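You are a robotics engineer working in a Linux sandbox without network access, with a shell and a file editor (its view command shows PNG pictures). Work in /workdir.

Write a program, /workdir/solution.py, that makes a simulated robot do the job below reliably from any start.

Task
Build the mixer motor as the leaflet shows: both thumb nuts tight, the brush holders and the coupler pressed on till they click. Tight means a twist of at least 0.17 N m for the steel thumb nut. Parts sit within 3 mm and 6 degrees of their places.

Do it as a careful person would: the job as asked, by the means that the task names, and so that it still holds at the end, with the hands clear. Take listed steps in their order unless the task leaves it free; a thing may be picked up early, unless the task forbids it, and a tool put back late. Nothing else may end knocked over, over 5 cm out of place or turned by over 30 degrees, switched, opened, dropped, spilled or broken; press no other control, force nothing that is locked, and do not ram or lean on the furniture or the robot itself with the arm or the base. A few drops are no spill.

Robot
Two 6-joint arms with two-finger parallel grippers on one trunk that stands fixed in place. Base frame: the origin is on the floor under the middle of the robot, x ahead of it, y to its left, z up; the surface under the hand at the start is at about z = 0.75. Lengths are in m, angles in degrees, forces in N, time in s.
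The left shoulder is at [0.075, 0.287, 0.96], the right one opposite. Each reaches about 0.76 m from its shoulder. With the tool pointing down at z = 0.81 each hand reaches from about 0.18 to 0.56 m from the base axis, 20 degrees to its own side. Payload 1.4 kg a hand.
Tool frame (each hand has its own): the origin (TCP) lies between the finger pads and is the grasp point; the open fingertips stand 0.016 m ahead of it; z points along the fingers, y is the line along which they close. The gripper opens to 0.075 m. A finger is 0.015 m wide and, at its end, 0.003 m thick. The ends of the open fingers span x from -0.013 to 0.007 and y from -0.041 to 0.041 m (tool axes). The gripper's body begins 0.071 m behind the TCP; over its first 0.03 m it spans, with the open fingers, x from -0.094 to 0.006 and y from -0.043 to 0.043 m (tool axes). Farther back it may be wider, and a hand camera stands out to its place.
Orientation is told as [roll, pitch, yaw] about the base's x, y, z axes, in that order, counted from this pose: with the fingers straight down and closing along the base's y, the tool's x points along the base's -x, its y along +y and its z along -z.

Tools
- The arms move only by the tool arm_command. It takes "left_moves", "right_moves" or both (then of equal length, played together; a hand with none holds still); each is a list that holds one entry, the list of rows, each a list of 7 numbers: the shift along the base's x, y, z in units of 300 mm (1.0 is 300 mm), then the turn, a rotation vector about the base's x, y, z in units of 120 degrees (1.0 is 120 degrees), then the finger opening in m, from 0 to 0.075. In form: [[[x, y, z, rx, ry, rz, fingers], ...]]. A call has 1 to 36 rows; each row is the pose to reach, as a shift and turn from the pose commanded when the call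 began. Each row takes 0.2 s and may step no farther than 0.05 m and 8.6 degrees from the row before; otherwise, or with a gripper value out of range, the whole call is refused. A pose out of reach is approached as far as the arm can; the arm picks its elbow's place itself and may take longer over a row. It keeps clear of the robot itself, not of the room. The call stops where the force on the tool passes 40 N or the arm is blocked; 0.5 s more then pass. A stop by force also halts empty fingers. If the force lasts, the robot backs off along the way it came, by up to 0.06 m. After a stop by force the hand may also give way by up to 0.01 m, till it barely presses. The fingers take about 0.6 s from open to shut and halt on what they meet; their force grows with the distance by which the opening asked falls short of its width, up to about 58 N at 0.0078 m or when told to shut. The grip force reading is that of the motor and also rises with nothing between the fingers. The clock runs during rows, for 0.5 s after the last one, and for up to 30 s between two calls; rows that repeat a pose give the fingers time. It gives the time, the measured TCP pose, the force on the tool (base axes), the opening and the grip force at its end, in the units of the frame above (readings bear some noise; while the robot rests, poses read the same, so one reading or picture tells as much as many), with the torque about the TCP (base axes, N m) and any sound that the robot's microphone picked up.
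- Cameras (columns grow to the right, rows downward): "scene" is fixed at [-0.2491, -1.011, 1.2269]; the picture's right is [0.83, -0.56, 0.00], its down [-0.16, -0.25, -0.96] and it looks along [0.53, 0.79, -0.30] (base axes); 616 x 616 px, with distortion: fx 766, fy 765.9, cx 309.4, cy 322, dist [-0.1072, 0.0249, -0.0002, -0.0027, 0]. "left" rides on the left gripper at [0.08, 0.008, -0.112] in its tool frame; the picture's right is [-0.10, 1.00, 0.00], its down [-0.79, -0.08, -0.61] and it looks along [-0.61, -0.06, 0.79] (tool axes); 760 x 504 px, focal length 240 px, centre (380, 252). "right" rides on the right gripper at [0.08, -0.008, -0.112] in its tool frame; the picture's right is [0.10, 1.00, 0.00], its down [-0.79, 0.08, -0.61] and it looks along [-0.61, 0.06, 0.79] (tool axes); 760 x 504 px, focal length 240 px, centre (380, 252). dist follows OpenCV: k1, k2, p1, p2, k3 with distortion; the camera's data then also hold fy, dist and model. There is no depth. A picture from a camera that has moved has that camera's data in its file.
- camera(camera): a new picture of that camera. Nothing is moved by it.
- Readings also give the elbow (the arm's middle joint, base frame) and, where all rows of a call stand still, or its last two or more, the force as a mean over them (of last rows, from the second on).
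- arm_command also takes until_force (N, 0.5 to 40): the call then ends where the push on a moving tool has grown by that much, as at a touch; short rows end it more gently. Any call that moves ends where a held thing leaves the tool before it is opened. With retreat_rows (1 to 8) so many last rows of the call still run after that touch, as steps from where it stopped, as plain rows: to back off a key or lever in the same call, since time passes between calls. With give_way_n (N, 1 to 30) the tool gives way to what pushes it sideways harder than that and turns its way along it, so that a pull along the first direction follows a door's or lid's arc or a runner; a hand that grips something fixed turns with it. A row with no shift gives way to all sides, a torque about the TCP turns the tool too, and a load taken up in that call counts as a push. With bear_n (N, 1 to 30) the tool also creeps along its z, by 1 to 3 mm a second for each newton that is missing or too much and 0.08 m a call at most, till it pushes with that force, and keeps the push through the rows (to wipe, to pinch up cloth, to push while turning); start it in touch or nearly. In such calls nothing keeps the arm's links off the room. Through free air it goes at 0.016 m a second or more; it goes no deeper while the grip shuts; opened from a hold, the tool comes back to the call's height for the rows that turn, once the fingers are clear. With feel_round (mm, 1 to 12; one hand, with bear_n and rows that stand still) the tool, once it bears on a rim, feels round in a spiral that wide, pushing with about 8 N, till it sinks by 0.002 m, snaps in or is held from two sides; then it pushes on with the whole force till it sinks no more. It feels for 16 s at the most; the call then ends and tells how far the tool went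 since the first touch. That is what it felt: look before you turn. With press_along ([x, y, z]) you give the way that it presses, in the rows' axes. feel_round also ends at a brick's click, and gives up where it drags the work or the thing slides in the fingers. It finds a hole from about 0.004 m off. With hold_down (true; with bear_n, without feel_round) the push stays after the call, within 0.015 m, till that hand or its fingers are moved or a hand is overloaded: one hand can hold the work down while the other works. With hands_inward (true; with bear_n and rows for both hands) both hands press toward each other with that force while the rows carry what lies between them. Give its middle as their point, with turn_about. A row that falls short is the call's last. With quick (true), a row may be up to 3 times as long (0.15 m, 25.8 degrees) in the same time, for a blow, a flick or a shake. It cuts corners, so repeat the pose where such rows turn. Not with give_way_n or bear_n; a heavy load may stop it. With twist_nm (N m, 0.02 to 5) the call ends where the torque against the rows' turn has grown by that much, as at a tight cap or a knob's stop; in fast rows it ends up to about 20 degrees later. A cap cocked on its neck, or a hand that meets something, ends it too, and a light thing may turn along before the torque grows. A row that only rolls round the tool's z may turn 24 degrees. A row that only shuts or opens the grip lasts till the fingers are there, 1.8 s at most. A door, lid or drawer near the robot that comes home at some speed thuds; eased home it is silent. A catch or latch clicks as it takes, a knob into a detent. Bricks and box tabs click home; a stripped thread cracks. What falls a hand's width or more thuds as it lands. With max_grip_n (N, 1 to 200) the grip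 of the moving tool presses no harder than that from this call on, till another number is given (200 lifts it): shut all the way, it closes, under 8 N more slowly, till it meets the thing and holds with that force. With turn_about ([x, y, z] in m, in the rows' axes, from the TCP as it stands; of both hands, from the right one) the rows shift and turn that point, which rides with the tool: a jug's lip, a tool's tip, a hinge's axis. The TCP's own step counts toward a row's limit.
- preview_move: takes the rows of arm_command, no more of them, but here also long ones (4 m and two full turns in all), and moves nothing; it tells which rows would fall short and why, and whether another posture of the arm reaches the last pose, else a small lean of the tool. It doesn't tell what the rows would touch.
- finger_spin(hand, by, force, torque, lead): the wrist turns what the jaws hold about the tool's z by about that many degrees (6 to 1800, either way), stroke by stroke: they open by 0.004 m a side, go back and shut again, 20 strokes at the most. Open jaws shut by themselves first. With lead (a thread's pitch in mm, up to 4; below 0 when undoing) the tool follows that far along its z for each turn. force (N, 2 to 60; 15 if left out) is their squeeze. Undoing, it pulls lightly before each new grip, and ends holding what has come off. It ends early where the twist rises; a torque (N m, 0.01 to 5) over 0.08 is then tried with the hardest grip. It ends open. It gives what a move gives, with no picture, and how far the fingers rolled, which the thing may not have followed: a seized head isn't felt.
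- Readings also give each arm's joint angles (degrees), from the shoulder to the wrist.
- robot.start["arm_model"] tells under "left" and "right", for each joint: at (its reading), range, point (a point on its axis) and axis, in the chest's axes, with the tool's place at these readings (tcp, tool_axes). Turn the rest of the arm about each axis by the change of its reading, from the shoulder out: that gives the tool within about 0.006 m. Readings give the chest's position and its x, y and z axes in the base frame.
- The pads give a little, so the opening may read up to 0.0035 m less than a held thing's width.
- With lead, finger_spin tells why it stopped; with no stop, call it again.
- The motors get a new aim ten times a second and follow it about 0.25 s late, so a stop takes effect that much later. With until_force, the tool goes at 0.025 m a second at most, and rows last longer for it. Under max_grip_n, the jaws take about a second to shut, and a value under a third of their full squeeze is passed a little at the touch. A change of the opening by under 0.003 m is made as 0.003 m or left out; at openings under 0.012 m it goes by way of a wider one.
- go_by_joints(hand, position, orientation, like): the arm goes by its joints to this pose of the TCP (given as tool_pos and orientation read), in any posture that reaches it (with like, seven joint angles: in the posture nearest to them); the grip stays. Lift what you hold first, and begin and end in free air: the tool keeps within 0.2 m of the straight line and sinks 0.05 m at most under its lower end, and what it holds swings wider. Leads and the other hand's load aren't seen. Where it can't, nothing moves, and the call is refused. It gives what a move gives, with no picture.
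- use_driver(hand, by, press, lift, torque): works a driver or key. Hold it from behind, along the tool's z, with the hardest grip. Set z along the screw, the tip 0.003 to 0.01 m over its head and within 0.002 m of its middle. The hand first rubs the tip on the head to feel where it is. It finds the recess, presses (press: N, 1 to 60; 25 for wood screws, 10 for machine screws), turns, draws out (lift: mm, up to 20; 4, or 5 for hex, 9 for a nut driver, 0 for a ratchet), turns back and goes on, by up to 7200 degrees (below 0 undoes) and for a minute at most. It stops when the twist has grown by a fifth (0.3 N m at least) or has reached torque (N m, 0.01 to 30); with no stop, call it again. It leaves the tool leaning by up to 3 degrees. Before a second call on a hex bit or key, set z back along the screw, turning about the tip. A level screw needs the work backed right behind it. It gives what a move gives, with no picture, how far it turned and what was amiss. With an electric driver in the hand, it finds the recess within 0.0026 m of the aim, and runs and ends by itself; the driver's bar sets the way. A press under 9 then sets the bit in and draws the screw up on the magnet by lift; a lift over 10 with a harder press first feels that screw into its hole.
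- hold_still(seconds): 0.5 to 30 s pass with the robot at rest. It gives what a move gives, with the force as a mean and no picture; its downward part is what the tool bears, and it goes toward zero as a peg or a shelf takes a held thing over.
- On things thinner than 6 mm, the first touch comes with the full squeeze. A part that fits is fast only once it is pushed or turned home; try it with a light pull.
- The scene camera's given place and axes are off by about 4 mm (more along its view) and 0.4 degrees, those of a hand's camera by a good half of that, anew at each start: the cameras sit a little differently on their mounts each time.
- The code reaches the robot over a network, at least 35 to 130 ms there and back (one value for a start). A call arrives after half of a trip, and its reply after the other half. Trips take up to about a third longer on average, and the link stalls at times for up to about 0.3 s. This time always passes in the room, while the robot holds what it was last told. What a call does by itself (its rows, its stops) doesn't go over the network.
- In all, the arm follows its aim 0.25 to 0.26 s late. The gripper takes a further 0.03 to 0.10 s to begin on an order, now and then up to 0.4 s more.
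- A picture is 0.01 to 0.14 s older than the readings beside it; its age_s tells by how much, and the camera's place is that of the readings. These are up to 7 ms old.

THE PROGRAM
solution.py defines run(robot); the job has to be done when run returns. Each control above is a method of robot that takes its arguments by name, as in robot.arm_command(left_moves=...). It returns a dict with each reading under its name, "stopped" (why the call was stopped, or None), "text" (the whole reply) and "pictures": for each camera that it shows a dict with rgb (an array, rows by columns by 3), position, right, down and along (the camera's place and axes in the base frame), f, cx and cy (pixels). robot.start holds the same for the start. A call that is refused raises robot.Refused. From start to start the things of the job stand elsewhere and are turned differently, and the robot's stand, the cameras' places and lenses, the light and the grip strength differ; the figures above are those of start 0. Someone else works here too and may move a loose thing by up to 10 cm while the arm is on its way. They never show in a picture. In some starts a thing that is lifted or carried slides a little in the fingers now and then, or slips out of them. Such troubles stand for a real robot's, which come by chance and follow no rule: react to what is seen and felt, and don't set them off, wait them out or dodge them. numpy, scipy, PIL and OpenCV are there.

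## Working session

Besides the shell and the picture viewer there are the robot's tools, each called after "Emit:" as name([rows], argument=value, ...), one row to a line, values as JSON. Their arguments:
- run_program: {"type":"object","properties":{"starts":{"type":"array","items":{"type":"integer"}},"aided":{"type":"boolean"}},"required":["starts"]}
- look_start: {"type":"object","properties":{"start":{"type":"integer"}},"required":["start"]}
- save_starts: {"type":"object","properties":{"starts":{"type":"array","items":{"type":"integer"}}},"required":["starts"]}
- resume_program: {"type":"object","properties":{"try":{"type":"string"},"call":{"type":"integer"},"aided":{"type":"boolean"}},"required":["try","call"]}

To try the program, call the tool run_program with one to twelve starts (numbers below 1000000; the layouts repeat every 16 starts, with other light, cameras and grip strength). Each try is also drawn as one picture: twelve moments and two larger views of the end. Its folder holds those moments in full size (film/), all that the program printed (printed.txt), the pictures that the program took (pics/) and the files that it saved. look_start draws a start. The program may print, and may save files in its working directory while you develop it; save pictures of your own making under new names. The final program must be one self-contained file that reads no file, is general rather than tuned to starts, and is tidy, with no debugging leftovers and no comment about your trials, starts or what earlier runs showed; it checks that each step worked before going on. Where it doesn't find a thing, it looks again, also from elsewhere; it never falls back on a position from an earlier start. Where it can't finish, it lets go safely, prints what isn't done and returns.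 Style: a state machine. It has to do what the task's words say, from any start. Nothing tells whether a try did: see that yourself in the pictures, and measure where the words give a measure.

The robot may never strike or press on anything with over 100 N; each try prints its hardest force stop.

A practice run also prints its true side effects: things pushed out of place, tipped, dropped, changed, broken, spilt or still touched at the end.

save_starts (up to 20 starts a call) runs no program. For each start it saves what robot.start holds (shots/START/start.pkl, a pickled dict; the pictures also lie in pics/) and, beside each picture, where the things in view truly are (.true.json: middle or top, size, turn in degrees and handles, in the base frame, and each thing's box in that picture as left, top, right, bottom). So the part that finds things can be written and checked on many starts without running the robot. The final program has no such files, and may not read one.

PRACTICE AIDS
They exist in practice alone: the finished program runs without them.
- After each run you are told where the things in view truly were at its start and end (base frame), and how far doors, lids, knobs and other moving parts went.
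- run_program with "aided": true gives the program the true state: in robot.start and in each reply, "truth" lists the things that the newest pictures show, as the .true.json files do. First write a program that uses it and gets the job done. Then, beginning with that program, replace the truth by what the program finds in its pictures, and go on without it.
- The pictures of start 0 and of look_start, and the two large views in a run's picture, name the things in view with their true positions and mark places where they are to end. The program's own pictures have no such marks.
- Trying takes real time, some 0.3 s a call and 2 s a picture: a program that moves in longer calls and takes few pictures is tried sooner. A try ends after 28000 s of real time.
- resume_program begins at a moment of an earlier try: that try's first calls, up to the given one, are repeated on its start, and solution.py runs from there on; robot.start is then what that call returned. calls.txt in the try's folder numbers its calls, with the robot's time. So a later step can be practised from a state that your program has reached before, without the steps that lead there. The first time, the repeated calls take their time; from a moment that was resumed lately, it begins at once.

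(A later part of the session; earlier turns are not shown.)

```bash
cd /workdir; cat src/d_arm.py src/e_view.py src/f_calibrate.py src/g_fit.py
```

```text
# ---------------------------------------------------------------- arm kinematics

SIDES = {"left": 1, "right": -1}
DOWN = np.diag([-1.0, 1.0, -1.0])       # tool axes with the fingers straight down
SHOULDER_OUT, UPPER_ARM, FOREARM, WRIST_LINK = 0.02, 0.264, 0.2523, 0.0739
WRIST_TO_TCP = np.array([0.044, 0.0, 0.1664])
WIDEST = 0.075


def arm_root(hand):
    return np.array([0.06, 0.3 * SIDES[hand], 0.96])


def tool_axes(yaw, pitch=0.0, lean=0.0):
    """Fingers down, turned by yaw; pitch lowers the hand camera, lean rolls sideways."""
    return about("z", yaw) @ about("y", -np.asarray(pitch)) @ about("x", lean) @ DOWN


def joints_for(hand, T):
    """Swing, upper arm and forearm elevation, pitch, lean and roll in degrees. Out of reach, the arm is stretched."""
    R = T[..., :3, :3]
    wrist = T[..., :3, 3] - R @ WRIST_TO_TCP - arm_root(hand)
    swing = angle(wrist[..., 1], wrist[..., 0])
    R = about("z", -swing) @ R
    pitch = angle(R[..., 0, 2], -R[..., 2, 2])
    lean = np.degrees(np.arcsin(np.clip(R[..., 1, 2], -1, 1)))
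    roll = angle(-R[..., 1, 0], R[..., 1, 1])
    out = length(wrist[..., :2]) - SHOULDER_OUT - WRIST_LINK * np.sin(np.radians(pitch))
    up = wrist[..., 2] + WRIST_LINK * np.cos(np.radians(pitch))
    span = np.hypot(out, up)
    fold = (span ** 2 + UPPER_ARM ** 2 - FOREARM ** 2) / (2 * span * UPPER_ARM)
    upper = np.arctan2(up, out) + np.arccos(np.clip(fold, -1, 1))
    fore = angle(up - UPPER_ARM * np.sin(upper), out - UPPER_ARM * np.cos(upper))
    return np.stack([swing, np.degrees(upper), fore, pitch, lean, roll], -1)


def chain(hand, q):
    """The tool pose, and the places of shoulder, elbow, forearm's end and wrist."""
    swing, upper, fore, pitch, lean, roll = np.moveaxis(q, -1, 0)
    plane = about("z", swing)
    points = [arm_root(hand) + SHOULDER_OUT * plane[..., 0]]
    for link, elevation in ((UPPER_ARM, upper), (FOREARM, fore), (WRIST_LINK, pitch - 90)):
        points.append(points[-1] + link * (plane @ about("y", -elevation))[..., 0])
    R = tool_axes(swing, pitch, lean) @ about("z", -roll)
    return pose(R, points[-1] + R @ WRIST_TO_TCP), np.stack(points, -2)


def joint_room(q):
    """Degrees left to the nearest joint limit; negative where the pose cannot be had."""
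    swing, upper, fore, pitch, lean, roll = np.moveaxis(q, -1, 0)
    room = np.stack([100 - np.abs(swing), 135 - upper, (upper - fore - 8) / 2, 161 - upper + fore,
                     88 - np.abs(76.24 + fore - pitch), 88 - np.abs(lean), 118 - np.abs(roll)])
    return room.min(0)


def camera_mount(hand):
    side = SIDES[hand]
    along, right = unit(np.array([-0.08, -0.008 * side, 0.104])), unit(np.array([-0.1 * side, 1, 0]))
    return pose(np.c_[right, np.cross(along, right), along], [0.08, 0.008 * side, -0.1115])


# ---------------------------------------------------------------- the gripper's bulk (tool axes)

def finger_corners(profile):
    """The finger on the +y side, shut; it thickens from the tip to its root."""
    return np.array([(x, y, z) for x, z in profile for y in (0, np.interp(-z, [-16, 8, 56], [3, 6, 25.5]))]) * MM


def box_corners(x0, x1, half_y, z0, z1):
    return np.array([(x, y, z) for x in (x0, x1) for y in (-half_y, half_y) for z in (z0, z1)]) * MM


FINGER = [finger_corners([(6.5, 16), (-5, 16), (-30, -11), (6.5, -11)]),
          finger_corners([(6.5, -8), (-27, -8), (-38, -20), (-38, -68), (6.5, -68), (6.5, -56), (-38, -56)]),
          finger_corners([(-36, -18), (-96, -51), (-96, -68), (-36, -68), (-36, -56)])]
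BODY = [box_corners(-94, 6, 47, -101, -68), box_corners(-75, -13, 31, -200, -100)]
CAMERA = [box_corners(72, 105, 24, -140, -106), box_corners(-15, 75, 12, -132, -114)]


def gripper_pieces(opening):
    fingers = [(piece + [0, opening / 2, 0]) * [1, side, 1] for side in (1, -1) for piece in FINGER]
    return fingers + BODY


@lru_cache(maxsize=None)
def gripper_solids(opening_mm):
    return [half_spaces(piece) for piece in gripper_pieces(opening_mm * MM)]


# ---------------------------------------------------------------- what the readings miss

class Calibration:
    """Joint offsets, sag, and the errors of an arm's root and camera mount (degrees and mm)."""

    USUAL = np.r_[np.zeros(6), 0.04, 0.04, 0.45, 0.82, 0, 0, 0.5, 0, -0.8, 0, np.zeros(6)]
    SPREAD = np.r_[0.3, 0.6, 0.7, 2.3, 1.5, 2.8, 0.015, 0.02, 0.15, 0.1,
                   0.5, 0.5, 0.9, 0.2, 0.35, 0.3, 1.7, 1.5, 2.0, 0.2, 0.2, 0.2]

    def __init__(self, hand, values=USUAL):
        self.hand, self.values = hand, values
        anchor = pose(DOWN, [0.39, 0.3 * SIDES[hand], 0.88])        # mid-reach, where the read position is right
        q = joints_for(hand, anchor)
        self.usual_bend = self.bend(q)
        self.root = (nudged(pose(position=anchor[:3, 3]), values[10:16] * STEP)
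                     @ pose(position=-chain(hand, q + self.usual_bend)[0][:3, 3]))
        self.mount = nudged(camera_mount(hand), values[16:22] * STEP)

    def bend(self, q):
        """By how much the true joints differ from the read ones."""
        T, points = chain(self.hand, q)
        plane = about("z", q[..., 0])
        hand_middle = T[..., :3, 3] + T[..., :3, :3] @ [-0.035, 0, -0.09]
        out = (np.concatenate([points, hand_middle[..., None, :]], -2) * plane[..., None, :, 0]).sum(-1)
        weights = np.array([0, 11.8, 8.8, 3.9, 7.8])
        loads = [-(out[..., k + 1:] - out[..., k, None]) @ weights[k + 1:] for k in range(3)]
        lean_axis = (plane @ about("y", -q[..., 3]))[..., 0]
        loads.append((np.cross(hand_middle - points[..., 3, :], -weights[-1] * UP) * lean_axis).sum(-1))
        bend = np.broadcast_to(self.values[:6], q.shape).copy()
        bend[..., 1:5] += np.stack(loads, -1) * self.values[6:10]
        bend[..., 1:4] = np.cumsum(bend[..., 1:4], -1)
        return bend

    def tool_at(self, q):
        """The true tool pose at these read joints."""
        return self.root @ chain(self.hand, q + self.bend(q))[0]

    def joints_for(self, T):
        """The joints to be read with the tool truly at T."""
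        true = joints_for(self.hand, inverse(self.root) @ T)
        return true - self.bend(true - self.bend(true))

    def rough_joints(self, T):
        """As joints_for, but quick for many poses."""
        return joints_for(self.hand, inverse(self.root) @ T) - self.usual_bend


# ---------------------------------------------------------------- pictures

TONE_SCALE = 8000.0
TONES = (np.log(np.arange(256) + 30.0) * TONE_SCALE).astype(np.uint16)
VIEW_SLACK = np.array([0.4, 0.45, 0.3, 0.06, 0.06, 0.12])       # mm and degrees that a calibration leaves open


class View:
    """A picture of a hand camera, with the place that it was taken from."""

    def __init__(self, picture, calibration, joints, opening):
        self.rgb = np.ascontiguousarray(picture["rgb"], np.uint8)
        self.focal, self.centre = picture["f"], np.array([picture["cx"], picture["cy"]]) - 0.5
        self.hand, self.joints, self.opening = calibration.hand, joints, opening
        self.mount = calibration.mount
        self.camera = calibration.tool_at(joints) @ self.mount

    @property
    def eye(self):
        return self.camera[:3, 3]

    @property
    def tool(self):
        return self.camera @ inverse(self.mount)

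    def local(self, points):
        return (points - self.eye) @ self.camera[:3, :3]

    def project(self, points):
        local = self.local(points)
        return self.focal * local[..., :2] / np.maximum(local[..., 2:], 0.005) + self.centre

    def slopes(self, points):
        """How the pixels of points move when these are shifted: [point, pixel axis, base axis]."""
        local = self.local(points)
        depth = np.maximum(local[:, 2], 0.005)[:, None, None]
        axes = self.camera[:3, :3].T
        return self.focal * (axes[:2] - local[:, :2, None] / depth * axes[2]) / depth

    def rays(self, pixels):
        return np.c_[(pixels - self.centre) / self.focal, np.ones(len(pixels))] @ self.camera[:3, :3].T

    def covers(self, points):
        pixels = self.project(points)
        size = np.array(self.rgb.shape[1::-1])
        return (self.local(points)[..., 2] > 0.02) & (pixels > 3).all(-1) & (pixels < size - 4).all(-1)

    def sees(self, points):
        """In the picture and beside the gripper."""
        seen = self.covers(points)
        pixels = self.project(points[seen]).astype(int)
        seen[seen] = self.open_field[pixels[:, 1], pixels[:, 0]] > 0
        return seen

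    def behind(self, points, things):
        """Which points the gripper or one of the things hides."""
        to_tool = inverse(self.tool)
        out = hidden(self.mount[:3, 3], carry(to_tool, points), gripper_solids(round(self.opening / MM)), -1.0 * MM)
        for thing in things:
            to_thing = inverse(thing.pose)
            out |= hidden(carry(to_thing, self.eye), carry(to_thing, points), thing.kind.shape.solids, -0.3 * MM)
        return out

    @cached_property
    def open_field(self):
        mask = np.full(self.rgb.shape[:2], 255, np.uint8)
        for piece in gripper_pieces(self.opening):
            corners = self.project(carry(self.tool, np.maximum(piece, [-1, -1, -0.15])))
            cv2.fillConvexPoly(mask, cv2.convexHull(corners.round().astype(np.int32)), 0)
        return cv2.erode(mask, np.ones((15, 15), np.uint8))

    @cached_property
    def tones(self):
        return cv2.GaussianBlur(TONES[self.rgb], (0, 0), 0.6)

    @cached_property
    def edgels(self):
        """Pixel, normal (as an angle) and weight of every point on an edge."""
        gx, gy = (cv2.Scharr(self.tones, cv2.CV_32F, *d, scale=1 / 16 / TONE_SCALE) for d in ((1, 0), (0, 1)))
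        total = np.ones((1, 3), np.float32) / 3
        xx, yy, xy = (cv2.transform(term, total) for term in (gx * gx, gy * gy, gx * gy))
        strength = np.sqrt(np.hypot(xx - yy, 2 * xy))
        floor = max(0.03, 3 * np.median(strength[::5, ::5]))
        rows, columns = np.nonzero(strength[1:-1, 1:-1] > floor)
        at = rows + 1, columns + 1
        normal = 0.5 * np.arctan2(2 * xy[at], xx[at] - yy[at])
        pixels, across = np.c_[at[1], at[0]].astype(np.float32), np.c_[np.cos(normal), np.sin(normal)]
        before, here, after = sample(strength, pixels - across), strength[at], sample(strength, pixels + across)
        ridge = (here > before) & (here >= after)
        pixels += across * (0.5 * (before - after) / np.minimum(before + after - 2 * here, -1e-6))[:, None]
        weight = here ** 2 / (here ** 2 + (2 * floor) ** 2)
        return pixels[ridge], normal[ridge], weight[ridge]

    @cached_property
    def edge_field(self):
        """Per pixel, the edges near it as a vector at twice their normal's angle."""
        return gather(*self.edgels, self.rgb.shape[:2], 1.0)

    def colours(self, points):
        return sample(self.rgb, self.project(points)).astype(float)


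def sample(image, pixels):
    flat = pixels.reshape(-1, 2).astype(np.float32)
    padded = np.zeros((-(-(len(flat) + 1) // 256) * 256, 2), np.float32)
    padded[:len(flat)] = flat
    values = cv2.remap(image, padded.reshape(-1, 256, 2), None, cv2.INTER_LINEAR, borderMode=cv2.BORDER_REPLICATE)
    return values.reshape((-1,) + image.shape[2:])[:len(flat)].reshape(pixels.shape[:-1] + image.shape[2:])


def gather(spots, normal, weight, size, blur):
    """Edge points as a field of doubled-angle vectors; a clear line gives length 1."""
    corner = np.floor(spots).astype(int)
    keep = (corner >= 0).all(1) & (corner < np.array(size[::-1]) - 1).all(1)
    corner, share, normal, weight = corner[keep], (spots - corner)[keep], normal[keep], weight[keep]
    index = (corner[:, 1] * size[1] + corner[:, 0])[:, None] + [0, 1, size[1], size[1] + 1]
    x, y = share.T
    shares = np.c_[(1 - y) * (1 - x), (1 - y) * x, y * (1 - x), y * x]
    field = np.dstack([np.bincount(index.ravel(), (shares * (weight * wave(2 * normal))[:, None]).ravel(),
                                   size[0] * size[1]).reshape(size) for wave in (np.cos, np.sin)])
    return cv2.GaussianBlur(field.astype(np.float32), (0, 0), blur) * float(np.sqrt(2 * np.pi * (blur ** 2 + 1 / 6)))


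# ---------------------------------------------------------------- calibration from the survey's pictures

def find_tracks(views):
    """Spots seen in several views: view index, spot index and pixel of each sighting."""
    sift = cv2.SIFT_create(1100, contrastThreshold=0.012, enable_precise_upscale=True)
    pixels, looks = [], []
    for view in views:
        keys, look = sift.detectAndCompute(cv2.cvtColor(view.rgb, cv2.COLOR_RGB2GRAY), view.open_field)
        pixels.append(np.array([key.pt for key in keys]).reshape(-1, 2))
        looks.append(np.sqrt(look / look.sum(1, keepdims=True)) if keys else np.zeros((0, 128), np.float32))
    first = np.cumsum([0] + [len(p) for p in pixels])
    rays = [unit(view.rays(p)) for view, p in zip(views, pixels)]
    links = [np.zeros((0, 2), int)]
    for i, j in zip(*np.triu_indices(len(views), 1)):
        if length(views[i].eye - views[j].eye) > 0.45 or min(len(pixels[i]), len(pixels[j])) < 12:
            continue
        likeness = looks[i] @ looks[j].T
        a, b = np.arange(len(likeness)), likeness.argmax(1)
        mutual, best = likeness.argmax(0)[b] == a, likeness[a, b]
        likeness[a, b] = 0
        meet = np.abs(np.cross(rays[i], rays[j][b]) @ unit(views[j].eye - views[i].eye)) < 0.13
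        keep = mutual & meet & (1 - best < 0.6 * (1 - likeness.max(1)))
        if keep.sum() >= 12:
            a, b = a[keep], b[keep]
            flat = [(pixels[k][m] - views[k].centre) / views[k].focal for k, m in ((i, a), (j, b))]
            fits = cv2.findEssentialMat(*flat, np.eye(3), cv2.RANSAC, 0.99, 0.8 / views[i].focal, 200)[1]
            if fits is not None and fits.sum() >= 10:
                links.append(np.c_[a + first[i], b + first[j]][fits.ravel() > 0])
    links = np.vstack(links)
    spot = connected_components(sparse.coo_matrix((np.ones(len(links)), links.T), (first[-1],) * 2), False)[1]
    seen_in = np.repeat(np.arange(len(views)), np.diff(first))
    view_count = np.bincount(np.unique(np.c_[spot, seen_in], axis=0)[:, 0])
    keep = ((view_count >= 2) & (view_count >= 0.85 * np.bincount(spot)))[spot]
    return seen_in[keep], np.unique(spot[keep], return_inverse=True)[1], np.vstack(pixels)[keep]


def summed(index, values, count):
    return (sparse.csr_matrix((np.ones(len(index)), (index, np.arange(len(index)))), (count, len(index)))
            @ values.reshape(len(index), -1)).reshape((count,) + values.shape[1:])


def adjust_cameras(views, calibrations, information, pull):
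    """One Gauss-Newton step on the views' places and the arms' calibrations, given what the pictures ask
    of the places (in mm and degrees). Returns the places' steps."""
    count, size = 6 * len(views), len(Calibration.SPREAD)
    H, g = np.zeros((count + 2 * size,) * 2), np.zeros(count + 2 * size)
    H[:count, :count], g[:count] = information, pull
    columns = {hand: count + k * size + np.arange(size) for k, hand in enumerate(SIDES)}
    for hand, own in columns.items():
        values = calibrations[hand].values
        H[own, own] += Calibration.SPREAD ** -2
        g[own] += (Calibration.USUAL - values) / Calibration.SPREAD ** 2
        taken = [i for i, view in enumerate(views) if view.hand == hand]
        if not taken:
            continue
        joints = np.array([views[i].joints for i in taken])
        trials = [Calibration(hand, values + step) for step in np.vstack([np.zeros(size), 1e-3 * np.eye(size)])]
        expected, *varied = (trial.tool_at(joints) @ trial.mount for trial in trials)
        slopes = np.stack([gap(expected, other) / STEP * 1e3 for other in varied], -1)
        misses = gap(expected, np.array([views[i].camera for i in taken])) / STEP
        for i, slope, miss in zip(taken, slopes, misses):
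            J, used = np.c_[-np.eye(6), slope] / VIEW_SLACK[:, None], np.r_[6 * i + np.arange(6), own]
            H[np.ix_(used, used)] += J.T @ J
            g[used] += J.T @ (miss / VIEW_SLACK)
    step = np.linalg.solve(H, g)
    for hand, own in columns.items():
        calibrations[hand] = Calibration(hand, calibrations[hand].values + step[own])
    steps = step[:count].reshape(-1, 6)
    for view, own in zip(views, steps):
        view.camera, view.mount = nudged(view.camera, own * STEP), calibrations[view.hand].mount
    return steps


def calibrate_by_spots(views, calibrations):
    """Bundle adjustment on textured spots. Returns the well-known spots, and what they tell of the views' places."""
    seen_in, spot, pixels = find_tracks(views)
    count, groups = spot.max() + 1, [seen_in == i for i in range(len(views))]
    block_rows = 6 * seen_in[:, None, None] + np.arange(6)[:, None] + np.zeros(3, int)
    block_columns = 3 * spot[:, None, None] + np.arange(3) + np.zeros((6, 1), int)

    def blocks(values):
        return sparse.csr_matrix((values.ravel(), (block_rows.ravel(), block_columns.ravel())),
                                 (6 * len(views), 3 * count))

    def each(function, values):
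        return np.concatenate([function(view, values[group]) for view, group in zip(views, groups)])

    for tolerance in (12, 5, 2, 1, 0.7, 0.7):
        eyes, rays = np.array([view.eye for view in views])[seen_in], unit(each(View.rays, pixels))
        across = np.eye(3) - rays[:, :, None] * rays[:, None] + 1e-6 * np.eye(3)
        nearest = across @ (eyes + rays)[..., None]
        places = np.linalg.solve(summed(spot, across, count), summed(spot, nearest, count))[..., 0]
        for _ in range(3):
            points = places[spot]
            miss = pixels - each(View.project, points)
            weight = (each(View.local, points)[:, 2] > 0.05) / (1 + (length(miss) / tolerance) ** 2) / tolerance ** 2
            to_point = each(View.slopes, points) * MM
            arms = (points - np.array([view.eye for view in views])[seen_in]) / MM
            to_view = -np.dstack([to_point, np.cross(arms[:, None], to_point) * np.radians(1)])
            point_T, view_T = (np.swapaxes(J, 1, 2) * weight[:, None, None] for J in (to_point, to_view))
            V = summed(spot, point_T @ to_point, count) + 1e-5 * np.eye(3)
            point_pull = summed(spot, point_T @ miss[..., None], count)[..., 0]
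            V, link = np.linalg.inv(V), view_T @ to_point
            W, Y = blocks(link), blocks(link @ V[spot])
            information = (sparse.block_diag(summed(seen_in, view_T @ to_view, len(views))) - Y @ W.T).toarray()
            pull = summed(seen_in, view_T @ miss[..., None], len(views)).ravel() - Y @ point_pull.ravel()
            steps = adjust_cameras(views, calibrations, information, pull)
            places += (V @ (point_pull - (W.T @ steps.ravel()).reshape(-1, 3))[..., None])[..., 0] * MM
    agree = np.bincount(spot, length(miss) < 1.0)
    sure = (agree >= np.maximum(2, 0.7 * np.bincount(spot))) & (np.trace(V, axis1=1, axis2=2) < 5 ** 2)
    return places[sure], (information, pull - information @ steps.ravel())


# ---------------------------------------------------------------- fitting models to pictures

ON_BENCH = np.array([20, 20, 0.3, 0.1, 0.1, 20.0])      # how far a pose may be off, in mm and degrees
AS_SEEN = np.array([2.5, 2.5, 1.2, 0.25, 0.25, 10])     # the same for a known thing, with the camera's error
FOUND, FAINT = 0.22, 0.14                               # how well a thing that is seen matches, and one that may be


class Sighting:
    """The edges of one thing that should show in one view."""

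    def __init__(self, view, thing, others=()):
        self.view, shape = view, thing.kind.shape
        points, tangents = shape.outline(carry(inverse(thing.pose), view.eye))
        placed = carry(thing.pose, points)
        keep = view.covers(placed)
        if keep.any():
            keep[keep] = ~view.behind(placed[keep], in_line(view.eye, thing, others))
        self.share = keep.mean()
        self.points, self.tangents = points[keep], tangents[keep]
        run = (view.slopes(placed[keep]) @ (self.tangents @ thing.pose[:3, :3].T)[..., None])[..., 0]
        self.weights = np.minimum(length(run) * shape.spacing * MM / 2.5, 1)
        self.along = unit(run)
        self.across = self.along[:, ::-1] * [1, -1]
        self.size = self.weights.sum()

    def scores(self, poses):
        """For each pose, how much of the outline lies on edges of the right direction."""
        pick = slice(None, None, len(self.points) // 120 + 1)
        field = sample(self.view.edge_field, self.view.project(carry(poses, self.points[pick])))
        x, y = self.across[pick].T
        return (field * np.c_[x * x - y * y, 2 * x * y]).sum(-1) @ self.weights[pick] * pick.step

    def misses(self, T, reach):
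        """Pixels from each model point to the edge that fits it best, and how clear that edge is."""
        steps = np.arange(-reach - 1, reach + 1.01, 0.5)
        line = self.view.project(carry(T, self.points))[:, None] + steps[:, None] * self.across[:, None]
        tones = sum(sample(self.view.tones, line + k * self.along[:, None]) / 3 / TONE_SCALE for k in (-0.8, 0, 0.8))
        slope = length(tones[:, 2:] - tones[:, :-2])
        before, here, after = slope[:, :-2], slope[:, 1:-1], slope[:, 2:]
        miss = steps[2:-2] + 0.25 * (before - after) / np.minimum(before + after - 2 * here, -1e-9)
        clear = ((here > before) & (here >= after)) * here ** 2 / (here ** 2 + 0.07 ** 2)
        best = np.arange(len(miss)), (clear * here ** 0.3 * np.exp(-0.5 * (miss / (0.6 * reach)) ** 2)).argmax(1)
        return np.clip(miss[best], -reach, reach), clear[best]

    def terms(self, T, reach):
        """Normal equations for a step (mm, degrees) of T."""
        miss, clear = self.misses(T, reach)
        placed = carry(T, self.points)
        J = (self.across[:, None] @ self.view.slopes(placed))[:, 0]
        J = np.c_[J, np.cross(placed - T[:3, 3], J)] * STEP
        weighted = J.T * (self.weights * clear / (1 + (miss / (0.3 * reach)) ** 2))
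        return weighted @ J, weighted @ miss

    def match(self, T):
        """The weight of the model points that lie on an edge, beyond those that would by chance."""
        miss, clear = self.misses(T, 2.5)
        close = max(0.6, 0.4 * MM * self.view.focal / self.view.local(T[:3, 3])[2])
        return self.weights @ (clear * (1.4 * np.exp(-0.5 * (miss / close) ** 2) - 0.4))


def in_line(eye, thing, others):
    """Those of the others that may stand between eye and thing."""
    sight, found = thing.middle - eye, []
    for other in others:
        to_other = other.middle - eye
        along = np.clip(to_other @ sight / (sight @ sight), 0, 1)
        if other is not thing and length(to_other - along * sight) < other.kind.extent + thing.kind.extent:
            found.append(other)
    return found


def sightings(thing, views, others=(), most=6):
    """The views that show most of the thing."""
    near = [view for view in views if view.local(thing.middle)[2] > 0.03 and length(view.eye - thing.middle) < 0.6]
    found = [Sighting(view, thing, others) for view in near if view.covers(thing.skin[::5]).any()]
    return sorted((s for s in found if s.size > (4 if s.share > 0.25 else 50)), key=lambda s: -s.size)[:most]


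def refine(thing, seen, spread, reaches=(3, 2.5, 2, 1.5, 1.5), expected=None, axes=np.eye(3)):
    """Moves the thing onto the edges seen. spread, in the given axes, tells how far it may be from expected."""
    if not seen:
        return 0.0
    expected = thing.pose if expected is None else expected
    frame = np.kron(np.eye(2), axes)
    prior, slack = frame @ np.diag(spread ** -2.0) @ frame.T, np.diag(VIEW_SLACK[:3] ** -2)
    shifts = np.zeros((len(seen), 3))
    for reach in reaches:
        H, g, own = prior.copy(), prior @ (gap(thing.pose, expected) / STEP), []
        for sighting, shift in zip(seen, shifts):
            Hv, gv = sighting.terms(shifted(thing.pose, shift * MM), reach)
            K = np.linalg.solve(Hv[:3, :3] + slack, np.c_[Hv[:3], gv[:3] - slack @ shift]) * (len(seen) > 1)
            H, g = H + Hv - Hv[:, :3] @ K[:, :6], g + gv - Hv[:, :3] @ K[:, 6]
            own.append(K)
        step = np.linalg.solve(H, g)
        thing.pose = nudged(thing.pose, step * STEP)
        shifts += [K[:, 6] - K[:, :6] @ step for K in own]
    matches = [s.match(shifted(thing.pose, shift * MM)) for s, shift in zip(seen, shifts)]
    return sum(matches) / sum(s.size for s in seen)


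def steps_grid(*axes):
    """All pose steps that combine the given values (mm and degrees)."""
    return np.stack(np.meshgrid(*axes, indexing="ij"), -1).reshape(-1, 6) * STEP


def either_way(limit, step):
    return step * np.arange(-round(limit / step), round(limit / step) + 1)


def best_of(poses, seen):
    return poses[np.argmax(sum(sighting.scores(poses) for sighting in seen))]


def relocate(thing, views, others=(), reach=6.0):
    """Finds a thing on the bench near where it is thought to be. Returns how well it matches (0 to 1)."""
    seen = sightings(thing, views, others)
    if not seen:
        return 0.0
    fine = np.degrees(1.5 * MM / length((thing.skin - thing.middle)[:, :2]).max())
    turns = either_way(min(fine * max(3, reach / 1.5), 25), fine) if thing.turns else [0]
    shifts = either_way(reach, 1.0 if reach < 8 else 1.5)
    thing.pose = best_of(nudged(thing.settled, steps_grid(shifts, shifts, [0], [0], [0], turns)), seen[:3])
    return refine(thing, sightings(thing, [s.view for s in seen], others) or seen, ON_BENCH)


def see_again(thing, view, others, reaches, least):
    """Finds a thing in one view, the nearest likeness first. Its pose takes in what the view's own place is off by."""
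    before, best = thing.settled, (0.0, thing.pose)
    for reach in reaches:
        thing.pose = before
        relocate(thing, [view], others, reach)
        match = refine(thing, sightings(thing, [view], others), AS_SEEN, (2, 1.5, 1.5), before)
        if match > (best[0] + 0.15 if best[0] else least):
            best = match, thing.pose
        if match > 2 * FOUND:
            break
    thing.pose = best[1]
    return best[0]


def calibrate_by_things(views, calibrations, things, earlier):
    """Bundle adjustment on the things' edges, on top of the earlier equations: it ties the views to the bench."""
    seen = [sightings(thing, views, things, 8) for thing in things]
    moved = np.zeros(6 * len(views))
    for reach in (2.5, 2, 1.5, 1.5):
        information, pull, solutions = earlier[0].copy(), earlier[1] - earlier[0] @ moved, []
        for thing, own in zip(things, seen):
            H, link = np.diag(ON_BENCH ** -2.0), np.zeros((len(moved), 6))
            g = H @ (gap(thing.pose, thing.settled) / STEP)
            for sighting in own:
                Hv, gv = sighting.terms(thing.pose, reach)
                lever, at = -np.eye(6), 6 * views.index(sighting.view) + np.arange(6)
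                lever[:3, 3:] = np.cross(np.eye(3), thing.pose[:3, 3] - sighting.view.eye) * np.radians(1) / MM
                information[np.ix_(at, at)] += lever.T @ Hv @ lever
                pull[at] += lever.T @ gv
                H, g, link[at] = H + Hv, g + gv, lever.T @ Hv
            solutions.append(np.linalg.solve(H, np.c_[link.T, g]))
            information, pull = information - link @ solutions[-1][:, :-1], pull - link @ solutions[-1][:, -1]
        steps = adjust_cameras(views, calibrations, information, pull).ravel()
        moved += steps
        for thing, solution in zip(things, solutions):
            thing.pose = nudged(thing.pose, (solution[:, -1] - solution[:, :-1] @ steps) * STEP)
```

```bash
cd /workdir; cat src/h_find.py src/i_hand.py src/j_world.py
```

```text
# ---------------------------------------------------------------- finding things on the bench

WORK_AREA = np.array([[0.15, -0.58], [0.74, 0.58]])
LEDGES = {"peg board": PLANK, "frame": PLATE_TOP, "motor": PLATE_TOP}       # mm; other things may lie on these


class Relief:
    """The edges of several views, laid onto level planes over an area of the bench."""

    CELL = 2 * MM
    RIM = 56        # cells added all round, so that a thing may reach beyond the area

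    def __init__(self, views, area):
        self.corner = area[0] - self.RIM * self.CELL
        self.inner = np.ceil((area[1] - area[0]) / self.CELL).astype(int)
        self.size = self.inner + 2 * self.RIM
        cells = np.stack(np.meshgrid(*map(np.arange, self.size)), -1)[::4, ::4]
        ground = np.dstack([self.corner + cells * self.CELL, np.full(cells.shape[:2], BENCH + 0.012)])
        cover = sum(view.sees(ground) * self.trust(view, ground) for view in views) + 0.15
        self.cover = cv2.resize(cv2.blur(cover, (3, 3)).astype(np.float32), tuple(self.size))[..., None]
        self.edges, self.levels = [np.concatenate(part) for part in zip(*map(self.edges_of, views))], {}

    @staticmethod
    def trust(view, points):
        """Rises to 1 with the number of pixels on a square millimetre."""
        depth = np.maximum(view.local(points)[..., 2], 0.02)
        return np.minimum((view.focal * 1.2 * MM) ** 2 * (view.eye[2] - BENCH) / depth ** 3, 1)

    def edges_of(self, view):
        """Each edge point's place on the bench, its shift for a metre of height, its normal and its weight."""
        pixels, normal, weight = view.edgels
        rays, beside = view.rays(pixels), view.rays(pixels + np.c_[-np.sin(normal), np.cos(normal)])
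        keep = (rays[:, 2] < -0.25) & (view.open_field[pixels[:, 1].astype(int), pixels[:, 0].astype(int)] > 0)
        slant, next_slant = (r[keep, :2] / r[keep, 2:] for r in (rays, beside))
        height = view.eye[2] - BENCH
        spots, run = view.eye[:2] - slant * height, (next_slant - slant) * height
        weight = weight[keep] * length(run) / self.CELL * self.trust(view, at_height(spots, BENCH))
        near = (spots > self.corner).all(1) & (spots < self.corner + self.size * self.CELL).all(1)
        keep = near & (length(spots - view.eye[:2]) < 0.45)
        return spots[keep], slant[keep], np.arctan2(run[keep, 1], run[keep, 0]), weight[keep]

    def level(self, k):
        if k not in self.levels:
            spots, slant, direction, weight = self.edges
            cells = (spots + slant * k * self.CELL - self.corner) / self.CELL
            field = gather(cells, direction, weight, tuple(self.size[::-1]), 0.55) / self.cover
            self.levels[k] = cv2.split(field)
        return self.levels[k]

    def sweep(self, kind, T):
        """For each cell, how well the level edges of a thing lying like T over that cell fit."""
        points, tangents = kind.shape.outline(carry(inverse(T), [0.002, 0.001, BENCH + 2]))
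        points, tangents = carry(T, points) - BENCH * UP, tangents @ T[:3, :3].T
        flat = np.flatnonzero((np.abs(tangents[:, 2]) < 0.5) & (points[:, 2] > 2 * MM))
        flat = flat[np.linspace(0, len(flat) - 1, min(len(flat), 56)).astype(int)]
        total = np.zeros(self.inner[::-1], np.float32)
        for (i, j, k), (x, y) in zip(np.round(points[flat] / self.CELL).astype(int), unit(tangents[flat, :2])):
            for field, share in zip(self.level(k), (x * x - y * y, 2 * x * y)):
                cv2.scaleAdd(field[self.RIM + j:, self.RIM + i:][:self.inner[1], :self.inner[0]], share, total, total)
        return total / len(flat)

    def candidates(self, kind, rest, taken):
        """Things of the kind, resting so, at free places where they fit; the best first."""
        period = kind.period if rest[0] != 90 else 180 if kind.reversible else 360
        yaws = spaced(0, period, min(np.degrees(3 * MM / kind.extent), 15))[:-1] if period else [0]
        best, best_yaw = np.full(self.inner[::-1], -1, np.float32), np.zeros(self.inner[::-1], np.float32)
        for yaw in yaws:
            total = self.sweep(kind, kind.resting(rest, yaw, (0, 0)))
            best_yaw[total > best] = yaw
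            np.maximum(best, total, out=best)
        rows, columns = np.nonzero((best >= cv2.dilate(best, np.ones((9, 9), np.uint8))) & (best > 0.04))
        order = np.argsort(-best[rows, columns])[:60]
        spots = self.corner + (np.c_[columns, rows][order] + self.RIM) * self.CELL
        for yaw, spot in zip(best_yaw[rows, columns][order], spots):
            thing = Thing(kind, kind.resting(rest, yaw, spot), rest)
            if not crowded(thing, taken):
                yield thing


def colour_fit(thing, views, others=()):
    """How like the thing's own colour its marked places look (0 to 1)."""
    shape, fits = thing.kind.shape, []
    if shape.colour is None:
        return 1.0
    marks = carry(thing.pose, shape.marks)
    for view in views:
        shown = (view.covers(marks) & ~hidden(carry(inverse(thing.pose), view.eye), shape.marks, shape.solids, MM)
                 & ~view.behind(marks, in_line(view.eye, thing, others)))
        if shown.any():
            red, green, blue = np.log((np.median(view.colours(marks[shown]), 0) + 5) / (shape.colour + 5))
            misses = np.array([green / 0.6, (red - green) / 0.22, (green - blue) / 0.27])
            fits.append(np.exp(-0.5 * misses @ misses))
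    return np.mean(fits) if fits else 0.5


def rate(thing, views, others=(), reach=3.0):
    """Settles the thing where it fits best nearby and rates it by edges and colour."""
    match = relocate(thing, views, others, reach)
    if match < FAINT:
        return 0.0
    return match * (0.4 + 0.6 * colour_fit(thing, [s.view for s in sightings(thing, views, others)], others))


def overlap(a, b):
    """Whether one of two things reaches well into the other; a peg may."""
    if length(a.middle - b.middle) > a.kind.extent + b.kind.extent:
        return False
    tests = [(b, a.skin)] if b.kind is BOARD else [(p, np.vstack([q.skin, q.middle])) for p, q in ((a, b), (b, a))]
    return any(depth_in(carry(inverse(p.pose), points), p.kind.shape.solids).max() > 2 * MM for p, points in tests)


def depth_in(points, solids):
    """How deep each point lies in the solids; outside them, about minus its distance."""
    return np.max([-(points @ planes[:, :3].T + planes[:, 3]).max(-1) for planes in solids], 0)


def search(wanted, views, known, area=WORK_AREA, any_rest=False, least=FOUND):
    """Looks for things of the wanted kinds beside the known ones, the large ones first."""
    if not wanted:
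        return []
    relief, found = Relief(views, area), []
    for group in (group for group in (KINDS[:2], KINDS[2:6], KINDS[6:]) if set(group) & set(wanted)):
        rated, taken = [], known + found
        ledges = [(base, Relief(views, bounds(base.skin))) for base in taken
                  if base.kind.name in LEDGES and (any_rest or base.kind is BOARD) and within(base.skin, area).any()]
        for kind in (kind for kind in group if kind in wanted):
            for tip, lift in kind.rests if any_rest else kind.rests[:1]:
                things = list(islice(relief.candidates(kind, (tip, lift), taken), 5 + len(wanted) // 3))
                for base, ledge in ledges:
                    on_ledge = ledge.candidates(kind, (tip, lift + LEDGES[base.kind.name]), taken)
                    things += islice((thing for thing in on_ledge if stands_over(thing, base)), 2)
                rated += [(rate(thing, views, taken), thing) for thing in things]
        for rating, thing in sorted(rated, key=lambda pair: -pair[0]):
            room = sum(other.kind is thing.kind for other in found) < wanted.count(thing.kind)
            if rating > least and room and not crowded(thing, known + found):
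                found.append(thing)
    return found


def lacking(kinds):
    """The kind of each thing of the job that is not among these."""
    return [kind for kind in KINDS for _ in range(kind.count - kinds.count(kind))]


def crowded(thing, others):
    return any(overlap(thing, other) for other in others)


def stands_over(thing, base):
    foot = at_height(thing.middle[:2], BENCH + 4 * MM)
    return depth_in(carry(inverse(base.pose), foot), base.kind.shape.solids) > -MM


def bounds(points, margin=0.0):
    return np.array([points[:, :2].min(0) - margin, points[:, :2].max(0) + margin])


def within(points, area):
    return (points[..., :2] >= area[0]).all(-1) & (points[..., :2] <= area[1]).all(-1)


# ---------------------------------------------------------------- moving a hand

ROW_UNITS = np.r_[np.full(3, 0.3), np.full(3, np.radians(120))]
ROW_TURN = np.radians(7)
MAX_ROWS = 36
MOTOR_STIFFNESS = np.array([78, 78, 78, 10, 10, 10])        # N m per radian
MOTOR_TURNS = np.eye(6)                                     # a motor that tilts its link tilts those beyond it too
MOTOR_TURNS[1, 2] = MOTOR_TURNS[1, 3] = MOTOR_TURNS[2, 3] = 1


class Setback(Exception):
    """Something did not go as meant; the job goes on from a fresh look."""


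def rows_needed(step, pace):
    return np.maximum(length(step[..., :3]) / pace, length(step[..., 3:]) / ROW_TURN)


def straight(start, end, pace):
    """Poses, one a row, on the straight line to end."""
    step = gap(start, end)
    count = int(rows_needed(step, pace) * 0.999) + 1
    return nudged(start, step * np.arange(1, count + 1)[:, None] / count)


def swing(hand, start, end, pace):
    """Joint angles, one set a row, on the way between two postures; the ends are eased."""
    way = np.linspace(start, end, 41)
    tools = chain(hand, way)[0]
    effort = np.r_[0, np.cumsum(rows_needed(gap(tools[:-1], tools[1:]), pace) + 1e-6)]
    marks = np.linspace(0, effort[-1], int(effort[-1] + 0.5) + 2)[1:]
    marks = np.insert(marks, -1, marks[-1] - marks[0] / 4)
    return start + np.interp(marks, effort, np.linspace(0, 1, 41))[:, None] * (end - start)


class Hand:
    """One arm: what it reads, what it was told, and what it holds."""

    def __init__(self, robot, name, calibrations):
        self.robot, self.name, self.calibrations = robot, name, calibrations
        self.clicked = False
        self.note(robot.start)
        self.lens = carry(inverse(self.read), robot.start["pictures"][name]["position"])
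        self.command, self.opening = self.read, min(self.width, WIDEST)
        self.lag = np.zeros(6)      # the command leads the reading by this step
        self.load = None            # the held thing, with its pose in the tool's axes
        self.gripped = None         # that pose when it was gripped or last slid

    def note(self, reply):
        turned = Rotation.from_euler("xyz", reply[f"{self.name}_orientation"], degrees=True)
        self.read = pose(turned.as_matrix() @ DOWN, reply[f"{self.name}_tool_pos"])
        self.joints = joints_for(self.name, self.read)
        self.width, self.force = reply[f"{self.name}_width"], np.array(reply[f"{self.name}_wrist_force"])
        self.twist = reply[f"{self.name}_torque"][2]
        self.stopped, self.text = reply.get("stopped"), reply.get("text", "")
        self.listen(reply)

    def listen(self, reply):
        self.clicked |= bool(re.search(r"^heard.*(snap|click)", reply.get("text", ""), re.MULTILINE))

    @property
    def calibration(self):
        return self.calibrations[self.name]

    @property
    def tool(self):
        """Where the tool truly is."""
        return self.calibration.tool_at(self.joints)

    @property
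    def held(self):
        return Thing(self.load.kind, self.tool @ self.load.pose)

    @property
    def grips(self):
        """Whether something keeps the fingers from closing as far as they were told."""
        return self.width > self.opening + 3 * MM

    def as_read(self, T):
        return chain(self.name, self.calibration.joints_for(T))[0]

    def look(self):
        """A picture, taken once the hand has come to rest."""
        for _ in range(3):
            reply = self.robot.camera(camera=self.name)
            self.listen(reply)
            picture = reply["pictures"][self.name]
            if length(picture["position"] - carry(self.read, self.lens)) < MM:
                break
            self.send(self.command[None])
        return View(picture, self.calibration, self.joints, float(np.clip(self.width, 0, WIDEST)))

    def send(self, commands, **options):
        """Plays commanded poses, one a row, passing over a few that are out of reach. Tells whether it got through."""
        skips = 0
        while len(commands):
            commands = np.vstack([straight(a, b, 0.049) for a, b in zip([self.command, *commands], commands)])
            steps = gap(self.command, commands[:MAX_ROWS])
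            count = max(1, np.cumprod(length(steps[:, 3:]) < np.radians(120)).sum())
            rows = np.c_[steps[:count] / ROW_UNITS, np.full(count, self.opening)]
            self.note(self.robot.arm_command(**{f"{self.name}_moves": [rows.tolist()]}, **options))
            short = re.search(r"out of reach.*?row (\d+)", self.text)
            if short and not self.stopped and length(self.force) > 8:       # held up, so far from its command
                self.command = [self.command, *commands][int(short[1]) - 1]
                return False
            self.command = commands[count - 1]
            if self.stopped or short:
                self.forget_command()
                skips += 1
            if self.stopped or skips > 6:
                return False
            commands = commands[int(short[1]) if short else count:]
        return True

    def forget_command(self):
        """After a stop the robot takes the place it has reached as its command."""
        self.command, self.lag = self.read, np.zeros(6)

    def ease_off(self):
        """Takes the command back to the blocked hand. A hand that goes along was not blocked, but told otherwise."""
        self.send(self.read[None])
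        self.lag = np.zeros(6)
        if not self.load and length(gap(self.read, self.command)[:3]) > 0.02:
            self.forget_command()

    def move_freely(self, commands):
        if not self.send(commands):
            raise Setback(f"the {self.name} hand was stopped: {self.stopped or 'out of reach'}")
        lead = gap(self.read, self.command)
        if length(gap(self.read, commands[-1])[:3]) > (0.05 if self.load else 0.03):
            self.ease_off()
            raise Setback(f"the {self.name} hand fell short")
        self.lag = self.lag + 0.4 * (lead - self.lag)

    def follow(self, postures, pace=0.04):
        """Goes through free air by way of these joint angles."""
        legs = zip([joints_for(self.name, self.command)] + postures, postures)
        self.move_freely(chain(self.name, np.vstack([swing(self.name, a, b, pace) for a, b in legs]))[0])

    def aim(self, T):
        """The command that should bring the tool to T."""
        return nudged(self.as_read(T), self.lag)

    def glide(self, T, pace=0.015):
        self.move_freely(straight(self.command, self.aim(T), pace))

    def arrive(self, T, tolerance=MM, tries=4):
        """Glides to T until friction leaves the tool close enough."""
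        for _ in range(tries):
            self.glide(T)
            if np.abs(gap(self.tool, T)[:3]).max() < tolerance:
                break

    def work_to(self, T, radius=0.0, pace=MM, linger=0):
        """Goes slowly toward T against whatever it meets, circling on the way to find a hole."""
        end = self.aim(T)
        way = np.array(list(straight(self.command, end, pace)) + [end] * linger)
        rows = np.arange(len(way))
        phase, size = 1.4 * rows, radius * np.minimum(1, rows[::-1] / 4)
        self.send(shifted(way, size[:, None] * np.c_[np.cos(phase), np.sin(phase), 0 * phase]))

    def drag(self, T):
        """Pulls what the fingers hold over the bench to T, leading by as much as its friction takes."""
        lead = 0.012 * unit(gap(self.tool, T)[:3] * [1, 1, 0])
        for _ in range(3):
            self.work_to(shifted(T, lead), pace=6 * MM)
            miss = gap(self.tool, T)[:3] * [1, 1, 0]
            if length(miss) < 5 * MM:
                break
            lead += unit(miss) * min(length(miss), 0.012)
        self.work_to(self.tool, pace=6 * MM)

    def push(self, T, point, force):
        """Has the tool, held up at T, push straight down at point (in its axes): each motor aims past its place."""
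        q = self.calibration.joints_for(T)
        heights = carry(chain(self.name, q + 0.01 * np.vstack([np.zeros(6), MOTOR_TURNS]))[0], point[None])[:, 0, 2]
        torques = -force * (heights[1:] - heights[0]) / np.radians(0.01)
        end = nudged(chain(self.name, q + np.degrees(torques / MOTOR_STIFFNESS) @ MOTOR_TURNS)[0], self.lag)
        return self.send(np.vstack([straight(self.command, end, 3.5 * MM), end[None]]))

    def set_fingers(self, opening):
        self.opening = float(np.clip(opening, 0, WIDEST))
        self.send(self.command[None])

    def grip(self, width):
        """Squeezes hard on something that should be this wide."""
        before = self.opening
        self.set_fingers(width - 9 * MM)
        if not self.grips or self.width > width + 3 * MM:
            self.set_fingers(before)
            raise Setback(f"the {self.name} hand has no proper hold")


# ---------------------------------------------------------------- the room as the robot knows it

FAR = 0.03      # clearances are measured up to this
WRIST = box_corners(-84, -4, 40, -280, -200)


def robot_cloud():
    """Points on the robot's own shelf, arm bases and mast, with the distance that it keeps from them."""
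    shelf = [(x, y, 0.858) for x in spaced(0.08, 0.172, 0.02) for y in spaced(-0.445, 0.445, 0.012)]
    front = [(0.172, y, z) for z in (0.797, 0.812, 0.827, 0.842) for y in spaced(-0.445, 0.445, 0.012)]
    posts = [(*spot, z) for at in ((0.06, 0.3), (0.06, -0.3), (0, 0))
             for spot in ring(0.05, 10, at) for z in spaced(0.86, 1.1, 0.025)]
    return np.array(shelf + front + posts)


def leaning_plane(spots):
    """x = a + b * y + c * height of the leaflet's face, and the spots on it."""
    terms = np.c_[np.ones(len(spots)), spots[:, 1], spots[:, 2] - BENCH]
    samples = np.random.default_rng(0).integers(len(spots), size=(300, 3))
    planes = (np.linalg.pinv(terms[samples]) @ spots[samples, :1])[..., 0]
    on_plane = np.abs(planes @ terms.T - spots[:, 0]) < 4 * MM
    on_plane = on_plane[np.argmax(on_plane.sum(1) * (np.abs(planes[:, 1]) < 0.6) * (np.abs(planes[:, 2]) < 1))]
    return np.linalg.lstsq(terms[on_plane], spots[on_plane, 0], rcond=None)[0], on_plane


def clutter_clouds(spots, things):
    """Points on whatever else stands on the bench, and on a guard line that carries on the leaflet's foot."""
    skins = np.vstack([thing.skin for thing in things])
    spots = spots[((spots > [0.2, -0.8, BENCH + 0.012]) & (spots < [0.95, 0.8, BENCH + 0.4])).all(1)]
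    spots = spots[cKDTree(skins[:, :2]).query(spots[:, :2])[0] > 0.02]
    clouds, guard = [robot_cloud()], np.zeros((0, 3))
    if len(spots) > 40:
        (a, b, c), on_plane = leaning_plane(spots)
        low, high = np.percentile(spots[on_plane, 1], [1, 99]) + [-0.04, 0.04]
        y, z = (grid.ravel() for grid in np.meshgrid(spaced(low, high, 0.012), spaced(0, 0.35, 0.012)))
        clouds.append(np.c_[a + b * y + c * z, y, BENCH + z])
        y, z = (grid.ravel() for grid in np.meshgrid(spaced(-0.6, 0.6, 0.015), spaced(0, 0.11, 0.015)))
        guard = np.c_[a + b * y + 0.02, y, BENCH + z][(y > high) | (z < 0.03)]
        spots = spots[~on_plane & (spots[:, 0] < a + b * spots[:, 1] + 0.06)]
    backed = cKDTree(spots).query(spots, 3)[0][:, -1] < 0.03
    clouds += [spaced(spot * [1, 1, 0] + BENCH * UP, spot, 0.012) for spot in spots[backed]]
    return np.vstack(clouds), guard


class Bulk:
    """The gripper, with what it holds, as convex pieces in the tool's axes."""

    def __init__(self, opening, load=None):
        pieces = gripper_pieces(opening) + CAMERA + [WRIST] + ([load.skin] if load else [])
        solids = gripper_solids(round(opening / MM))
        solids = solids + [half_spaces(piece) for piece in pieces[len(solids):]]
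        self.planes = np.vstack(solids).astype(np.float32)
        self.firsts = np.cumsum([0] + [len(planes) for planes in solids[:-1]])
        self.corners = np.vstack(pieces)
        self.box = self.corners.min(0) - FAR, self.corners.max(0) + FAR

    def clearance(self, tools, cloud):
        """For each tool pose, the distance to the nearest point of the cloud."""
        corners, result = carry(tools, self.corners), np.full(len(tools), FAR)
        cloud = cloud[((cloud > corners.min((0, 1)) - FAR) & (cloud < corners.max((0, 1)) + FAR)).all(1)]
        for i, T in enumerate(tools):
            local = (cloud - T[:3, 3]) @ T[:3, :3]
            local = local[((local > self.box[0]) & (local < self.box[1])).all(1)].astype(np.float32)
            if len(local):
                outside = np.maximum.reduceat(self.planes[:, :3] @ local.T + self.planes[:, 3:], self.firsts)
                result[i] = min(result[i], outside.min())
        return result

    def height(self, tools, behind=np.inf):
        """How far the lowest corner is above the bench; only those with the tool's z under behind count."""
        return (tools[..., 2, :3] @ self.corners[self.corners[:, 2] < behind].T).min(-1) + tools[..., 2, 3] - BENCH


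class World:
    """The loose parts, the motor as far as it is built, and what else is in the way."""

    def __init__(self, things, spots, arms):
        self.arms = arms        # each hand's calibration
        self.shunned = []       # tool poses at which something has gone wrong
        self.things = [thing for thing in things if thing.kind is not FRAME]
        self.motor = next(thing for thing in things if thing.kind is FRAME)
        self.fitted = []        # things with their poses in the frame's axes
        self.clutter, self.guard = clutter_clouds(spots, things)
        ground = np.vstack([thing.skin[:, :2] for thing in things])
        self.area, self.outline = bounds(ground), half_spaces(ground)

    def inland(self, spots):
        """How far spots lie within the stretch that is surely bench, as things lay on it."""
        return -(spots @ self.outline[:, :2].T + self.outline[:, 2]).max(-1)

    def everything(self, *without):
        return [thing for thing in self.things + [self.motor] if thing not in without]

    def cloud(self, *without):
        return np.vstack([thing.skin for thing in self.everything(*without)] + [self.clutter, self.guard])

    def drop_guard(self, thing):
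        """Gives up the guard line near a thing that cannot be had otherwise. Tells whether any of it was there."""
        near = length(self.guard[:, :2] - thing.middle[:2]) < 0.14
        self.guard = self.guard[~near]
        return near.any()

    def add_fitted(self, part):
        self.fitted.append(part)
        shape = Shape(2.5).join(FRAME.shape, np.eye(4))
        for part in self.fitted:
            shape.join(part.kind.shape, part.pose)
        self.motor.kind = Kind("motor", shape, STUD_TOP, period=180)

    def missing(self, in_work=()):
        """The kind of each thing whose place is not known."""
        return lacking([thing.kind for thing in self.things + self.fitted] + [FRAME, *in_work])

    def update(self, views, area, in_work, least):
        """Forgets the things in the area that are not where they were, and looks there for the missing ones."""
        for thing in (thing for thing in self.everything() if within(thing.middle, area)):
            others, before = self.everything(thing), thing.pose
            near = [view for view in views if length(view.eye - thing.middle) < 0.32]
            if len(sightings(thing, near, others)) > 1 and relocate(thing, near, others) < (FAINT + least) / 2:
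                thing.pose = before
                if thing is self.motor:
                    self.find_motor(views, area)
                else:
                    self.things.remove(thing)
        for thing in search(self.missing(in_work), views, self.everything(), area, True, least):
            self.things.append(thing)
            self.clutter = self.clutter[length(self.clutter[:, :2] - thing.middle[:2]) > thing.kind.radius + 0.005]

    def find_motor(self, views, area):
        for frame in search([FRAME], views, [], area):
            yaw = heading(self.motor.pose) + wrap(heading(frame.pose) - heading(self.motor.pose), 180)
            self.motor.pose = FRAME.resting(frame.rest, yaw, frame.middle[:2])

    def free_spots(self, thing, reserved, count=24):
        """Well-spread places on the bench with the most room for the thing and the fingers."""
        spots = spots_in(self.area, 0.012)
        spots = spots[self.inland(spots) > thing.kind.radius - 0.01]
        room = cKDTree(np.vstack([self.cloud(thing)[:, :2], *reserved])).query(spots)[0]
        room = np.minimum(room - max(thing.kind.radius + 0.006, 0.032), 0.032) - 0.005 * np.abs(spots[:, 1])
        chosen = []
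        while len(chosen) < count and room.max() > 0:
            chosen.append(spots[np.argmax(room)])
            room[length(spots - chosen[-1]) < 0.05] = 0
        return chosen


def spots_in(area, step):
    return np.stack(np.meshgrid(*(spaced(a, b, step) for a, b in np.transpose(area))), -1).reshape(-1, 2)


def raised(hand, q, height):
    """A posture near q with the tool at least this high, drawn in as far as the reach demands."""
    T = chain(hand, q)[0]
    inward = -about("z", q[0])[:, 0] * np.arange(0, 0.3, 0.01)[:, None]
    position = T[:3, 3] + max(0, height - T[2, 3]) * UP + inward
    eased = tool_axes(q[0], np.clip(q[3], 5, 35), q[4] / 2) @ about("z", -q[5])
    postures = joints_for(hand, np.stack([pose(R, position) for R in (T[:3, :3], eased)], 1).reshape(-1, 4, 4))
    detour = np.add.outer(length(inward), [0, 0.04]).ravel()
    return postures[np.argmin(detour + 0.1 * np.maximum(5 - joint_room(postures), 0))]


def route(arm, start, end, cloud, bulk):
    """Postures by which the arm gets from one posture to another with room to spare, going no higher than it must."""
    hand, heights = arm.hand, (0.83, 0.87, 0.91, 0.95, 1.0)
    plans = [[]] + [[raised(hand, start, z), raised(hand, end, z)] for z in heights]
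    plans += [[raised(hand, start, a), raised(hand, (start + end) / 2, 1.02), raised(hand, end, b)]
              for a in heights[::2] for b in heights[::2]]
    best = -np.inf, None
    for plan in plans:
        postures = [start] + plan + [end]
        tools = arm.tool_at(np.vstack([start] + [swing(hand, a, b, 0.015) for a, b in zip(postures, postures[1:])]))
        room = np.minimum(bulk.clearance(tools, cloud), bulk.height(tools))
        gone = np.r_[0, np.cumsum(length(np.diff(tools[:, :3, 3], axis=0)))]
        needed = np.minimum(0.024, np.minimum(room[0] + 0.15 * gone, room[-1] + 0.15 * (gone[-1] - gone)))
        best = max(best, ((room - needed).min(), postures[1:]), key=lambda pair: pair[0])
        if best[0] > -2 * MM:
            break
    if best[0] < -0.016:
        raise Setback(f"the {hand} hand has no free way")
    return best[1]
```

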